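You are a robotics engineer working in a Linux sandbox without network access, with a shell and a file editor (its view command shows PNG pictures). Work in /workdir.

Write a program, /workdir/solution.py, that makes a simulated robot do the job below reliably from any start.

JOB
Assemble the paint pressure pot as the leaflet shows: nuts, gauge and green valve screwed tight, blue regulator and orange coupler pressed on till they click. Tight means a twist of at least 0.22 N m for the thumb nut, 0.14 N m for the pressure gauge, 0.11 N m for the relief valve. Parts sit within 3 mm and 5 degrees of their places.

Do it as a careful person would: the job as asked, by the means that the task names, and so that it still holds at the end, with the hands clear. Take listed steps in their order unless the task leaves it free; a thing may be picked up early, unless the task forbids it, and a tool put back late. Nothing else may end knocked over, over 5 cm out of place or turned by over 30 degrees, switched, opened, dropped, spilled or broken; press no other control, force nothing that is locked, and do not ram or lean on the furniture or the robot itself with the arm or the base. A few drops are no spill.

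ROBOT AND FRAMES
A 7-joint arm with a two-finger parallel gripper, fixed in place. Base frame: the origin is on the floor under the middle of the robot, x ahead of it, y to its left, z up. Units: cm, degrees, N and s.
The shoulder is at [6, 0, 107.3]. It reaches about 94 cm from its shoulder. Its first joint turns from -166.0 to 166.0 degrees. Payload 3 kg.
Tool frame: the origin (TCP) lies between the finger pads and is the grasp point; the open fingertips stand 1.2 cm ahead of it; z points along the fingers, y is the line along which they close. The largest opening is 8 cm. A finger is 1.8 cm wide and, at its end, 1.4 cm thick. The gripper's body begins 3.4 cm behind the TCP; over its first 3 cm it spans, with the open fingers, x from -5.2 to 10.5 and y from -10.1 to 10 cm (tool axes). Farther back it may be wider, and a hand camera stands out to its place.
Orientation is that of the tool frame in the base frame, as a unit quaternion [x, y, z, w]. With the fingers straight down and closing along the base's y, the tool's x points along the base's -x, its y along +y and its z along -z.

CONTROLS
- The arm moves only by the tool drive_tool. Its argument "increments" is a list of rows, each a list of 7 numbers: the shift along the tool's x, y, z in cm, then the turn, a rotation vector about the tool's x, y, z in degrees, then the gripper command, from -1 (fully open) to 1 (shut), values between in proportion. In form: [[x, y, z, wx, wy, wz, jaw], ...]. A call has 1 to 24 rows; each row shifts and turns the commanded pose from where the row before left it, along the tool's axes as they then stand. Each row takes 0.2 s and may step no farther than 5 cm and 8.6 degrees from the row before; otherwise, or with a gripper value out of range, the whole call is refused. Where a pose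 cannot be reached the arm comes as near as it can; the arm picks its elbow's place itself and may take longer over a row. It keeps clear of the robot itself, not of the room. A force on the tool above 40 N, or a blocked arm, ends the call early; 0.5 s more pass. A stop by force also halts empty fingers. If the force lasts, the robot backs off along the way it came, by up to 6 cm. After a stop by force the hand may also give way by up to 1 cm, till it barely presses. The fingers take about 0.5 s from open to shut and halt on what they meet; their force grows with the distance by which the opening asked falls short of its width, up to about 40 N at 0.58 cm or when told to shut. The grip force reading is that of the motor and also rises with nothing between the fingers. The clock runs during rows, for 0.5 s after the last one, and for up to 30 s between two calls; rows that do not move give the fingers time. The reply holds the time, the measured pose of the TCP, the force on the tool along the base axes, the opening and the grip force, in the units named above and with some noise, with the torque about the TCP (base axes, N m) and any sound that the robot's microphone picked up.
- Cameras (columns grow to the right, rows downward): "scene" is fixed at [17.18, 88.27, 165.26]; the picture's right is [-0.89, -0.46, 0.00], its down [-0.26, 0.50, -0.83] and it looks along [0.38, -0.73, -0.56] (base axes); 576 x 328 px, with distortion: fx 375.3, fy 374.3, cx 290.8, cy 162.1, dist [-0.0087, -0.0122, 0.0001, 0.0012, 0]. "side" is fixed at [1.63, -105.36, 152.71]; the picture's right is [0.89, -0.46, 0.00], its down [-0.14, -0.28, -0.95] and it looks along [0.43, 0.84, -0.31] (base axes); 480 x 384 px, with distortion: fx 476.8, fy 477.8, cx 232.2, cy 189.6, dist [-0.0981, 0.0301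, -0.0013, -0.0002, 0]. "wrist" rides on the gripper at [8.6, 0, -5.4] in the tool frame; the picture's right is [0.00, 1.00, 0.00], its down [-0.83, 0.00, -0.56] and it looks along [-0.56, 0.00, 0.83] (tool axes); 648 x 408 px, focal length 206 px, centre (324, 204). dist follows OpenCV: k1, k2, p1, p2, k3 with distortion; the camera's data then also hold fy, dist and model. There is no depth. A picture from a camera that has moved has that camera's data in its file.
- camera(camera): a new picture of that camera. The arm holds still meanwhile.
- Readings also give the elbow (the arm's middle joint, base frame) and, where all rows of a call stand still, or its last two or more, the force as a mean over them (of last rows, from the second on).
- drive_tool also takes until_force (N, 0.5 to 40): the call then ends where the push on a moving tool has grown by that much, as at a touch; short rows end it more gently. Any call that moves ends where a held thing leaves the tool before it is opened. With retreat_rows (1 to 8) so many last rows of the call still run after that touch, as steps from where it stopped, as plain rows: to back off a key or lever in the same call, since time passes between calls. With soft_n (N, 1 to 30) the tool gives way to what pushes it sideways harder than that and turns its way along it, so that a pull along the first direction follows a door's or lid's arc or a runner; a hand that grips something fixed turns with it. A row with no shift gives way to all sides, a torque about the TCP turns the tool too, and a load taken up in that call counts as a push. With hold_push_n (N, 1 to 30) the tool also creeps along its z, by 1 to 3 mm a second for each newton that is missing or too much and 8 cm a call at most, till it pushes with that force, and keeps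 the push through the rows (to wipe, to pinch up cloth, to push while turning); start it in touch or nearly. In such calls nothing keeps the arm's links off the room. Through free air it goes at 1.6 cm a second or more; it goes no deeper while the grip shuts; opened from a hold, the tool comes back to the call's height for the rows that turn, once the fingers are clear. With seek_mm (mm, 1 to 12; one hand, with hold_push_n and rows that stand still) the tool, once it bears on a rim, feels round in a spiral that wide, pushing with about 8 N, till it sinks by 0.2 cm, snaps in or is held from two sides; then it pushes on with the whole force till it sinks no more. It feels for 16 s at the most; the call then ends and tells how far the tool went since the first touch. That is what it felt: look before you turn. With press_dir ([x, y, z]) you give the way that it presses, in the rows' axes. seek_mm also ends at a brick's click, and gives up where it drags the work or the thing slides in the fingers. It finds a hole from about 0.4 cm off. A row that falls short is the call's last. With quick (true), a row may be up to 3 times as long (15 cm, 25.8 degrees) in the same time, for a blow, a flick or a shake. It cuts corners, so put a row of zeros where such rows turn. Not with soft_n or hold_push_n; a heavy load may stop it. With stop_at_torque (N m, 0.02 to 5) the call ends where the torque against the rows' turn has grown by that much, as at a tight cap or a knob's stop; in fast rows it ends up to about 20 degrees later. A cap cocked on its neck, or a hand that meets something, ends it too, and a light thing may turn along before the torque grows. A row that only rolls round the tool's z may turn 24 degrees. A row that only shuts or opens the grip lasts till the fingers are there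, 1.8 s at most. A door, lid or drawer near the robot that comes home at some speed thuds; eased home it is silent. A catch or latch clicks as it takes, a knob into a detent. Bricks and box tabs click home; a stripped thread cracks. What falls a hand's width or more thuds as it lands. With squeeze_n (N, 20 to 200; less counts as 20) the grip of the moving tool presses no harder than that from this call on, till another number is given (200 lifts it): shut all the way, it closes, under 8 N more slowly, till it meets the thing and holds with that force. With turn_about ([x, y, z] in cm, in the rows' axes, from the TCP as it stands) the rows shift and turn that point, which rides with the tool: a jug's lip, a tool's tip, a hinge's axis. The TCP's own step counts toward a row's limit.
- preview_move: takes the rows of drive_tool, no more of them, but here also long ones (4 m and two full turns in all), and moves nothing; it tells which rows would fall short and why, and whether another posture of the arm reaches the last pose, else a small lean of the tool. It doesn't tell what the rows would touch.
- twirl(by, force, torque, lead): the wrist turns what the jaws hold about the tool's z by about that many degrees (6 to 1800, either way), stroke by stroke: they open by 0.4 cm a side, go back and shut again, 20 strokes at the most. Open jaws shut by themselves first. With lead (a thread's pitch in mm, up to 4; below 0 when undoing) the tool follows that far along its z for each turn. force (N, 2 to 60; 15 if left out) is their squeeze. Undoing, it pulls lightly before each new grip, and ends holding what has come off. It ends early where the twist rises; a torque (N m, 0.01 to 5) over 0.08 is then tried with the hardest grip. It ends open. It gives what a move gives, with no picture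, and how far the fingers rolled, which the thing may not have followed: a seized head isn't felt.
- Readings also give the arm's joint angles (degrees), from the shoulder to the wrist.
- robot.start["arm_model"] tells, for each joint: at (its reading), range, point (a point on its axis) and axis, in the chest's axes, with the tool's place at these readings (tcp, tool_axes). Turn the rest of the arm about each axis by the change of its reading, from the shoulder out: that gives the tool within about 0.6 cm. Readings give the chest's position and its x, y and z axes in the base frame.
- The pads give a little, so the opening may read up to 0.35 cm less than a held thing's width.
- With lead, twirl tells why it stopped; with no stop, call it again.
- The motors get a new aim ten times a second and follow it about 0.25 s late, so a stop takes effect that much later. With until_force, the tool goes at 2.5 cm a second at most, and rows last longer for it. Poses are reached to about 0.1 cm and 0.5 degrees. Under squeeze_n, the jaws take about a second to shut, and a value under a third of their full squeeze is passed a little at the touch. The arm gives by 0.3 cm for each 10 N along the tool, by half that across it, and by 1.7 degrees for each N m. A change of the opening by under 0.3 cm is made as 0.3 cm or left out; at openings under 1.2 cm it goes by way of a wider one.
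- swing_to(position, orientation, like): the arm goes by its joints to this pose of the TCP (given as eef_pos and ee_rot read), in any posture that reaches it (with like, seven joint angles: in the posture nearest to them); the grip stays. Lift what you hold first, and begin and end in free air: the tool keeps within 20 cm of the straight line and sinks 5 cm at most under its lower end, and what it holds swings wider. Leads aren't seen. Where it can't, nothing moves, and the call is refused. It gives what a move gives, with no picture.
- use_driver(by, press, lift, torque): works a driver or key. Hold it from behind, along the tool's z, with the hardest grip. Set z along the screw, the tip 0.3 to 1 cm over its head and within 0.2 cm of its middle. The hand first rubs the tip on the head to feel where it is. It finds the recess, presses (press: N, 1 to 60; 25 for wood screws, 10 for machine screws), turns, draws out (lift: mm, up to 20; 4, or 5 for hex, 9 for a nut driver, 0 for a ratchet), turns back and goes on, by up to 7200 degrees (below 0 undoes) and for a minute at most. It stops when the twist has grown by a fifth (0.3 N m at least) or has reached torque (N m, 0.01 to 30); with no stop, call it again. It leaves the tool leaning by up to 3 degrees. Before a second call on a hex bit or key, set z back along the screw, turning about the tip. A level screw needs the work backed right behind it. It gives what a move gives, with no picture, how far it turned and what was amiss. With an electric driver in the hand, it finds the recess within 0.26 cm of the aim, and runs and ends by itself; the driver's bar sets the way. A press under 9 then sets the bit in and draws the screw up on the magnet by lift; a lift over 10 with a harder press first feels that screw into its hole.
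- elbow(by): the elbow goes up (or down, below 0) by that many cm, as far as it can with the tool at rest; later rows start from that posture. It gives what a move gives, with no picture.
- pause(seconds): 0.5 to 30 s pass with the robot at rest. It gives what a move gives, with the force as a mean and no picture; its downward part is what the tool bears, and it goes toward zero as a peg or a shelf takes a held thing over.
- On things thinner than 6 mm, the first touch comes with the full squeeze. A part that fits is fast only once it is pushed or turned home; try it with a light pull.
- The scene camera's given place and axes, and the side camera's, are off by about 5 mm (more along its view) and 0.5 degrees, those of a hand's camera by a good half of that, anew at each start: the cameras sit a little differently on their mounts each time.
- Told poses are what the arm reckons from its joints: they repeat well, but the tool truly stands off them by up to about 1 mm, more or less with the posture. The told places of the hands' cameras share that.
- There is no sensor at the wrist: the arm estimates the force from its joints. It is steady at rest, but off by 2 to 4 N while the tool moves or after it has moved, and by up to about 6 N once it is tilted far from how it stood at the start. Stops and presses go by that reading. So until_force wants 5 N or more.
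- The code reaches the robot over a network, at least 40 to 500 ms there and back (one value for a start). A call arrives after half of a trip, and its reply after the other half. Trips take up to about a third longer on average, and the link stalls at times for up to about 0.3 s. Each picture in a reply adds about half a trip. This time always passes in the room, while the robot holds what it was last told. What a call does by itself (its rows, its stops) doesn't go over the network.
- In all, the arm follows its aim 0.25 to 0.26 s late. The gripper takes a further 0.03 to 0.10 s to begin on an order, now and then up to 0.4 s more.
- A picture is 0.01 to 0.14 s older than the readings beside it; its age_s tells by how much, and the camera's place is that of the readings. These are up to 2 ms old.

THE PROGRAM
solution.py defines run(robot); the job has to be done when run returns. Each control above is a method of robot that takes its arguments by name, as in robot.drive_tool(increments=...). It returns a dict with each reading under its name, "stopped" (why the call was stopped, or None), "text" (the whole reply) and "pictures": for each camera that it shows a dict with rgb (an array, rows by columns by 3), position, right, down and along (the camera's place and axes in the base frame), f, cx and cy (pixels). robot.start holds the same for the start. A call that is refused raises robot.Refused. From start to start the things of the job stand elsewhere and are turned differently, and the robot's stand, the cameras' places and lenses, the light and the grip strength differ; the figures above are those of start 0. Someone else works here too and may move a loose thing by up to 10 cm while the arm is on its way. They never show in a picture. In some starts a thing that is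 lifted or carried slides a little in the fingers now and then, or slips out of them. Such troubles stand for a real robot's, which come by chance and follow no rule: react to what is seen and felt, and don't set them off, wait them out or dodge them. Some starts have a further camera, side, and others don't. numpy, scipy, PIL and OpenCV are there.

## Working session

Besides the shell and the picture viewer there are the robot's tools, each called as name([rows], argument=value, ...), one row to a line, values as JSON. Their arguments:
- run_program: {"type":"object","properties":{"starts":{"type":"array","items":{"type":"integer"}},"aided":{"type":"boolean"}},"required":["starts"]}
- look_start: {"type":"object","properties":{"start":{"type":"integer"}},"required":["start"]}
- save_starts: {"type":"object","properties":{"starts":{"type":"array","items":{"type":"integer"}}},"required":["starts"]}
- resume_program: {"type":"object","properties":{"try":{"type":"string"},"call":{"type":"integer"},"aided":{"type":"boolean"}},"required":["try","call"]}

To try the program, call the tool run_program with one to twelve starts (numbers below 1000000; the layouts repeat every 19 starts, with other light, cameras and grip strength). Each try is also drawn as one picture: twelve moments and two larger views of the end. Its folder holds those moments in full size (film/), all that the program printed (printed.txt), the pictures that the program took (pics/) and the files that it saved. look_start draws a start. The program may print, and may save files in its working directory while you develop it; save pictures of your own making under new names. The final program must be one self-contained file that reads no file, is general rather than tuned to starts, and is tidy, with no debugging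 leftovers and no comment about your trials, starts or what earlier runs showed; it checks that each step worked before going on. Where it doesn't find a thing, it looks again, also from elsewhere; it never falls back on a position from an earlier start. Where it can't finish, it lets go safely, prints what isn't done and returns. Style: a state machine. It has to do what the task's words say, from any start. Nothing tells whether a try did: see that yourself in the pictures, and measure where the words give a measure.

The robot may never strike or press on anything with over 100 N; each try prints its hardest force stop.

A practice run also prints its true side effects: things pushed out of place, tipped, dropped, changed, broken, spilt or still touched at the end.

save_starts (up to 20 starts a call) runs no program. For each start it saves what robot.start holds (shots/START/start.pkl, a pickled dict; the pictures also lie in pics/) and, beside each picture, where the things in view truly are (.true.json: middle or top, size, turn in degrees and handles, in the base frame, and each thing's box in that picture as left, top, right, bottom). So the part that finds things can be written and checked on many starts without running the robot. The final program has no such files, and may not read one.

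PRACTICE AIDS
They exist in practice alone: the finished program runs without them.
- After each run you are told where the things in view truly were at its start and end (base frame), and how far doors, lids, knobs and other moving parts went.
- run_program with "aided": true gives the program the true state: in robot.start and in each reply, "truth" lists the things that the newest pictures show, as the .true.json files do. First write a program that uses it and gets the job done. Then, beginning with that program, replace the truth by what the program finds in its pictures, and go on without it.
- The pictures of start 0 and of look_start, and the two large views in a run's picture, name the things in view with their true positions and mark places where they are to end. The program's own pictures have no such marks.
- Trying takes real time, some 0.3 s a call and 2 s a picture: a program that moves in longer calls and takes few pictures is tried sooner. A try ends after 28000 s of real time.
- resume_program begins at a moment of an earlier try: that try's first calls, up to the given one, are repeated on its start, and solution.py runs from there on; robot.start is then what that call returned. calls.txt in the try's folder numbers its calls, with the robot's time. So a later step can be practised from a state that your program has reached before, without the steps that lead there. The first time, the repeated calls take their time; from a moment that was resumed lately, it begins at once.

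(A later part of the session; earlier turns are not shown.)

run_program(starts=[0,50,53,60], aided=true)

```text
start 0: the program ran to its end; ended at 47 s after 26 calls; force stops 0; side effects: none; picture: runs/018_start0/film.png
truly, at the start (base frame, cm): lid gasket middle [75.0, -22.3, 98.7], turned -90.0 degrees; pot liner middle [64.0, -8.0, 102.3], turned -90.0 degrees; pot lid middle [72.5, 43.0, 99.9], turned -90.0 degrees; brass washer middle [51.5, 48.5, 98.5], turned -90.0 degrees; brass washer middle [51.5, 41.5, 98.5], turned -90.0 degrees; brass washer middle [51.5, 34.5, 98.5], turned -90.0 degrees; pickup tube middle [60.5, -21.0, 104.8], turned -90.0 degrees; thumb nut middle [57.5, 48.3, 98.9], turned -90.0 degrees; thumb nut middle [57.5, 41.3, 98.9], turned -90.0 degrees; thumb nut middle [57.5, 34.3, 98.9], turned -90.0 degrees; pressure gauge middle [52.0, -20.0, 99.8], turned -90.0 degrees; relief valve middle [52.0, -13.5, 99.6], turned -90.0 degrees; air regulator middle [52.0, -27.0, 100.2], turned -90.0 degrees; hose coupler middle [52.0, -7.5, 99.4], turned -90.0 degrees
truly, at the end (base frame, cm): lid gasket middle [75.0, -22.3, 98.7], turned -90.0 degrees; pot liner middle [64.0, -8.0, 102.3], turned -90.0 degrees; pot lid middle [72.5, 43.0, 99.9], turned -90.0 degrees; brass washer middle [51.5, 48.5, 98.5], turned -90.0 degrees; brass washer middle [51.5, 41.5, 98.5], turned -90.0 degrees; brass washer middle [51.5, 34.5, 98.5], turned -90.0 degrees; pickup tube middle [60.5, -21.0, 104.8], turned -90.0 degrees; thumb nut middle [57.5, 48.3, 98.9], turned -90.0 degrees; thumb nut middle [57.5, 41.3, 98.9], turned -90.0 degrees; thumb nut middle [57.5, 34.3, 98.9], turned -90.0 degrees; pressure gauge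 middle [52.0, -20.0, 99.8], turned -90.0 degrees; relief valve middle [52.0, -13.5, 99.6], turned -90.0 degrees; air regulator middle [52.0, -27.0, 100.2], turned -90.0 degrees; hose coupler middle [52.0, -7.5, 99.4], turned -90.0 degrees
24 43 The pot is nowhere to be seen.
26 47 Not done: gasket on the flange; liner into the pot; lid on, red hole over the pin; washer 1 on its stud; washer 2 on its stud; washer 3 on its stud; thumb nut 1 screwed tight; thumb nut 2 screwed tight; thumb nut 3 screwed tight; green relief valve screwed tight; pressure gauge screwed tight; pickup tube through the lid; orange coupler clicked on; blue regulator clicked on
calls 26 t 47 cpu 6

start 50: the program ran to its end; ended at 395 s after 223 calls; force stops 0; side effects: none; picture: runs/018_start50/film.png
truly, at the start (base frame, cm): lid gasket middle [75.9, 30.2, 98.7], turned -45.0 degrees; pot liner middle [58.0, 32.5, 102.3], turned -45.0 degrees; pot lid middle [27.9, 74.6, 99.9], turned -45.0 degrees; brass washer middle [9.2, 63.6, 98.5], turned -45.0 degrees; brass washer middle [14.1, 58.7, 98.5], turned -45.0 degrees; brass washer middle [19.1, 53.7, 98.5], turned -45.0 degrees; pickup tube middle [64.7, 20.9, 104.8], turned -45.0 degrees; thumb nut middle [13.5, 67.8, 98.9], turned -45.0 degrees; thumb nut middle [18.5, 62.8, 98.9], turned -45.0 degrees; thumb nut middle [23.4, 57.9, 98.9], turned -45.0 degrees; pressure gauge middle [58.0, 15.6, 99.8], turned -45.0 degrees; relief valve middle [53.4, 20.2, 99.6], turned -45.0 degrees; air regulator middle [62.9, 10.6, 100.2], turned -45.0 degrees; hose coupler middle [49.1, 24.4, 99.4], turned -45.0 degrees; pressure pot body middle [41.7, 43.8, 103.6], turned -45.0 degrees
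truly, at the end (base frame, cm): lid gasket middle [41.9, 43.5, 107.1], turned -18.0 degrees; pot liner middle [41.8, 43.6, 103.9], turned -45.0 degrees; pot lid middle [41.8, 43.8, 109.7], turned -45.0 degrees; brass washer middle [34.0, 45.9, 108.4], turned -70.0 degrees; brass washer middle [47.7, 49.4, 109.4], turned -77.0 degrees; brass washer middle [47.6, 49.3, 108.4], turned -58.0 degrees; pickup tube middle [64.7, 20.9, 104.8], turned -45.0 degrees; thumb nut middle [13.5, 67.8, 98.9], turned -45.0 degrees; thumb nut middle [18.5, 62.8, 98.9], turned -45.0 degrees; thumb nut middle [23.4, 57.9, 98.9], turned -45.0 degrees; pressure gauge middle [58.0, 15.6, 99.8], turned -45.0 degrees; relief valve middle [53.4, 20.2, 99.6], turned -45.0 degrees; air regulator middle [62.9, 10.6, 100.2], turned -45.0 degrees; hose coupler middle [49.1, 24.4, 99.4], turned -45.0 degrees; pressure pot body middle [41.8, 43.7, 103.6], turned -46.0 degrees
truly, parts that move: palm sander switch turns from 0 (shut) to 50 (open) degrees: -0 at the start, -0 to -0 on the way, -0 at the end
98 179 VERIFY: the washer is not on its seat
118 214 INSERT: the washer stays 0.8 cm over its seat
149 263 VERIFY: the washer is not on its seat
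158 280 APPROACH: there is no room to grip the washer
192 337 APPROACH: there is no room to grip the washer
196 343 APPROACH: there is no room to grip the washer
200 349 APPROACH: there is no room to grip the washer
204 358 APPROACH: there is no room to grip the washer
208 365 APPROACH: there is no room to grip the washer
212 371 APPROACH: there is no room to grip the washer
216 380 APPROACH: there is no room to grip the washer
220 386 APPROACH: there is no room to grip the washer
223 395 Not done: washer 3 on its stud; thumb nut 1 screwed tight; thumb nut 2 screwed tight; thumb nut 3 screwed tight; green relief valve screwed tight; pressure gauge screwed tight; pickup tube through the lid; orange coupler clicked on; blue regulator clicked on
calls 223 t 395 cpu 25

start 53: the program ran to its end; ended at 437 s after 210 calls; force stops 0; side effects: none; picture: runs/018_start53/film.png
truly, at the start (base frame, cm): lid gasket middle [79.4, 33.7, 98.7], turned -45.0 degrees; pot liner middle [61.5, 36.1, 102.3], turned -45.0 degrees; pot lid middle [31.5, 78.1, 99.9], turned -45.0 degrees; brass washer middle [12.7, 67.2, 98.5], turned -45.0 degrees; brass washer middle [17.7, 62.2, 98.5], turned -45.0 degrees; brass washer middle [22.6, 57.3, 98.5], turned -45.0 degrees; pickup tube middle [68.2, 24.4, 104.8], turned -45.0 degrees; thumb nut middle [17.1, 71.3, 98.9], turned -45.0 degrees; thumb nut middle [22.0, 66.4, 98.9], turned -45.0 degrees; thumb nut middle [27.0, 61.4, 98.9], turned -45.0 degrees; pressure gauge middle [61.5, 19.1, 99.8], turned -45.0 degrees; relief valve middle [56.9, 23.7, 99.6], turned -45.0 degrees; air regulator middle [66.5, 14.1, 100.2], turned -45.0 degrees; hose coupler middle [52.7, 27.9, 99.4], turned -45.0 degrees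; pressure pot body middle [45.3, 47.4, 103.6], turned -45.0 degrees; pressure pot work board middle [52.0, 54.1, 97.0], turned -45.0 degrees
truly, at the end (base frame, cm): lid gasket middle [45.4, 47.6, 107.1], turned -63.0 degrees; pot liner middle [45.5, 47.5, 103.9], turned -44.0 degrees; pot lid middle [45.3, 47.5, 109.7], turned -45.0 degrees; brass washer middle [51.0, 53.1, 108.4], turned -156.0 degrees; brass washer middle [51.9, 56.4, 97.8], turned -53.0 degrees; brass washer middle [54.2, 55.0, 97.8], turned 100.0 degrees; pickup tube middle [68.2, 24.4, 104.8], turned -45.0 degrees; thumb nut middle [17.1, 71.3, 98.9], turned -45.0 degrees; thumb nut middle [22.0, 66.4, 98.9], turned -45.0 degrees; thumb nut middle [27.0, 61.4, 98.9], turned -45.0 degrees; pressure gauge middle [61.5, 19.1, 99.8], turned -45.0 degrees; relief valve middle [56.9, 23.7, 99.6], turned -45.0 degrees; air regulator middle [66.5, 14.1, 100.2], turned -45.0 degrees; hose coupler middle [52.7, 27.9, 99.4], turned -45.0 degrees; pressure pot body middle [45.3, 47.4, 103.6], turned -45.0 degrees; pressure pot work board middle [52.0, 54.1, 97.0], turned -45.0 degrees
truly, parts that move: palm sander switch turns from 0 (shut) to 50 (open) degrees: -0 at the start, -0 to -0 on the way, -0 at the end
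61 125 GRASP: stopped in row 4: the force on the tool changed by as much as was asked; the commanded pose now lies on the row's line, as far along as the tool got
96 198 VERIFY: the washer is not on its seat
120 248 VERIFY: the washer is not on its seat
139 291 INSERT: the washer stays 1.2 cm over its seat
149 311 APPROACH: there is no room to grip the washer
181 373 APPROACH: there is no room to grip the washer
185 382 APPROACH: there is no room to grip the washer
189 390 APPROACH: there is no room to grip the washer
193 397 APPROACH: there is no room to grip the washer
197 408 APPROACH: there is no room to grip the washer
201 416 APPROACH: there is no room to grip the washer
205 425 APPROACH: there is no room to grip the washer
210 436 Not done: washer 2 on its stud; washer 3 on its stud; thumb nut 1 screwed tight; thumb nut 2 screwed tight; thumb nut 3 screwed tight; green relief valve screwed tight; pressure gauge screwed tight; pickup tube through the lid; orange coupler clicked on; blue regulator clicked on
calls 210 t 436 cpu 23

start 60: the program ran to its end; ended at 1046 s after 475 calls; force stops 0; side effects: none; picture: runs/018_start60/film.png
truly, at the start (base frame, cm): lid gasket middle [65.3, 40.8, 98.7], turned -45.0 degrees; pot liner middle [47.4, 43.1, 102.3], turned -45.0 degrees; pot lid middle [17.3, 85.2, 99.9], turned -45.0 degrees; brass washer middle [-1.4, 74.2, 98.5], turned -45.0 degrees; brass washer middle [3.5, 69.3, 98.5], turned -45.0 degrees; brass washer middle [8.5, 64.3, 98.5], turned -45.0 degrees; pickup tube middle [54.1, 31.5, 104.8], turned -45.0 degrees; thumb nut middle [2.9, 78.4, 98.9], turned -45.0 degrees; thumb nut middle [7.9, 73.4, 98.9], turned -45.0 degrees; thumb nut middle [12.8, 68.5,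 98.9], turned -45.0 degrees; pressure gauge middle [47.4, 26.2, 99.8], turned -45.0 degrees; relief valve middle [42.8, 30.8, 99.6], turned -45.0 degrees; air regulator middle [52.3, 21.2, 100.2], turned -45.0 degrees; hose coupler middle [38.5, 35.0, 99.4], turned -45.0 degrees; pressure pot body middle [31.1, 54.4, 103.6], turned -45.0 degrees; pressure pot work board middle [37.8, 61.2, 97.0], turned -45.0 degrees
truly, at the end (base frame, cm): lid gasket middle [30.4, 54.1, 107.1], turned -27.0 degrees; pot liner middle [30.5, 54.1, 103.9], turned -42.0 degrees; pot lid middle [30.5, 54.2, 109.7], turned -43.0 degrees; brass washer middle [32.8, 46.6, 108.4], turned 2.0 degrees; brass washer middle [22.6, 56.0, 108.4], turned -93.0 degrees; pickup tube middle [30.5, 54.2, 107.4], turned -28.0 degrees; thumb nut middle [33.0, 46.6, 109.9], turned -2.0 degrees; thumb nut middle [22.6, 56.2, 109.9], turned 52.0 degrees; thumb nut middle [36.0, 60.4, 109.9], turned 44.0 degrees; pressure gauge middle [29.1, 58.7, 112.2], turned 62.0 degrees; relief valve middle [27.3, 50.8, 112.0], turned 2.0 degrees; air regulator middle [35.1, 53.2, 112.7], turned -42.0 degrees; hose coupler middle [30.5, 54.2, 115.4], turned -43.0 degrees; pressure pot body middle [30.4, 54.3, 103.6], turned -43.0 degrees; pressure pot work board middle [37.8, 61.2, 97.0], turned -45.0 degrees
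truly, parts that move: palm sander switch turns from 0 (shut) to 50 (open) degrees: -0 at the start, -0 to -0 on the way, -0 at the end
64 118 GRASP: stopped in row 4: the force on the tool changed by as much as was asked; the commanded pose now lies on the row's line, as far along as the tool got
475 1046 The pot is assembled.
calls 475 t 1046 cpu 29
```

```bash
cd /workdir; cat runs/018_start0/log.txt | cut -c1-220 | head -40; ls runs/018_start0/pics runs/018_start0
```

```text
== find_pot gasket on the flange (after #0, t 0, cpu 1)
       #1 t3 drive n9 d[-21.91  20.95  -2.23] r[  1.  12. -12.] j-1.00 -> [57.55, 10.78, 135.52] F [0.0, 0.5, 2.1] M [0.09, 0.01, -0.02] gap 7.99 J7 1.9 
       #2 picture
       #3 t7 drive n9 d[ 10.84 -26.07   2.07] r[ -3. -11.  33.] j-1.00 -> [45.28, -15.11, 135.45] F [-0.3, 1.2, -1.0] M [0.04, 0.14, -0.01] gap 7.99 J7 1.9 
       #4 picture
       #5 t11 drive n9 d[-9.05 26.74 -1.7 ] r[  3.  11. -33.] j-1.00 -> [57.7, 10.72, 135.55] F [1.4, -0.8, -0.3] M [0.28, 0.29, 0.08] gap 7.99 J7 1.8 
       #6 picture
       #7 t13 drive n4 d[10.66  1.7   1.57] r[  0. -12.  -2.] j-1.00 -> [46.79, 10.09, 135.53] F [1.3, 1.2, -0.6] M [0.16, 0.11, 0.0] gap 7.99 J7 -3.2 
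       #8 picture
       #9 t16 drive n8 d[ 1.01 24.88  0.07] r[  0.  -0. -35.] j-1.00 -> [33.57, 31.7, 135.56] F [1.0, -0.6, -0.3] M [0.16, 0.32, 0.0] gap 7.99 J7 -8.7 
       #10 picture
       #11 t20 drive n8 d[26.3   2.52  2.41] r[ 0. 12. -5.] j-1.00 -> [15.12, 12.58, 135.41] F [0.6, 0.9, -0.8] M [0.12, 0.2, 0.13] gap 7.99 J7 -23.5 
       #12 picture
       #13 t23 drive n9 d[-23.36 -20.43  -1.99] r[ -4. -11.  40.] j-1.00 -> [46.81, 10.11, 135.38] F [-0.3, 2.4, 1.0] M [-0.2, 0.02, -0.09] gap 7.99 J7 -1.8 
       #14 picture
       #15 t27 drive n8 d[  1.   -24.86  -0.19] r[ 0. -0. 35.] j-1.00 -> [45.26, -15.12, 135.54] F [2.1, 0.4, 0.4] M [0.06, 0.39, -0.16] gap 7.99 J7 3.1 
       #16 picture
       #17 t31 drive n9 d[-9.06 26.7  -1.58] r[  3.  12. -33.] j-1.00 -> [57.59, 10.8, 135.51] F [1.5, -0.9, 0.0] M [0.19, 0.2, 0.08] gap 7.99 J7 1.0 
       #18 picture
       #19 t35 drive n15 d[ 10.15 -49.35   4.16] r[ -6. -10.  68.] j-1.00 -> [29.52, -34.83, 135.52] F [1.7, 0.0, 0.7] M [0.17, 0.21, -0.02] gap 7.99 J7 8.9 
       #20 picture
       #21 t39 drive n8 d[  1.19 -25.     0.05] r[-0. -0. 35.] j-1.00 -> [5.02, -41.88, 135.44] F [2.2, 0.7, 0.3] M [0.17, 0.33, -0.09] gap 7.99 J7 16.0 
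       #22 picture
       #23 t43 drive n8 d[ 0.98 24.87  0.02] r[  0.   0. -35.] j-1.00 -> [29.37, -34.94, 135.4] F [1.1, 0.7, -1.2] M [0.1, 0.38, 0.06] gap 7.99 J7 8.7 
       #24 picture
The pot is nowhere to be seen.
== finish gasket on the flange (after #24, t 43, cpu 6)
       #25 t45 drive n1 d[0. 0. 0.] r[0. 0. 0.] j0.25 squeeze_n=200 -> [29.36, -34.94, 135.4] F [1.3, 0.5, -1.3] M [0.06, 0.37, 0.01] gap 3.0 J7 8.8 
       #26 t47 drive n8 d[ 0.01 -0.01 -4.  ] r[-0. -0. -0.] j0.25 until_force=7 -> [29.41, -34.96, 139.41] F [2.1, 0.7, -0.1] M [0.11, 0.32, -0.22] gap 3.0 J7 7.4 
Not done: gasket on the flange; liner into the pot; lid on, red hole over the pin; washer 1 on its stud; washer 2 on its stud; washer 3 on its stud; thumb nut 1 screwed tight; thumb nut 2 screwed tight; thumb nut 3 screw
runs/018_start0:
calls.txt
film
film.png
log.txt
pics
printed.txt
shots.pkl
solution.py

runs/018_start0/pics:
000_scene.json
000_scene.png
000_side.json
000_side.png
000_wrist.json
000_wrist.png
002_wrist.json
002_wrist.png
005_wrist.json
005_wrist.png
007_wrist.json
007_wrist.png
010_wrist.json
010_wrist.png
012_wrist.json
012_wrist.png
015_wrist.json
015_wrist.png
017_wrist.json
017_wrist.png
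020_wrist.json
020_wrist.png
022_wrist.json
022_wrist.png
025_wrist.json
025_wrist.png
027_wrist.json
027_wrist.png
030_wrist.json
030_wrist.png
```

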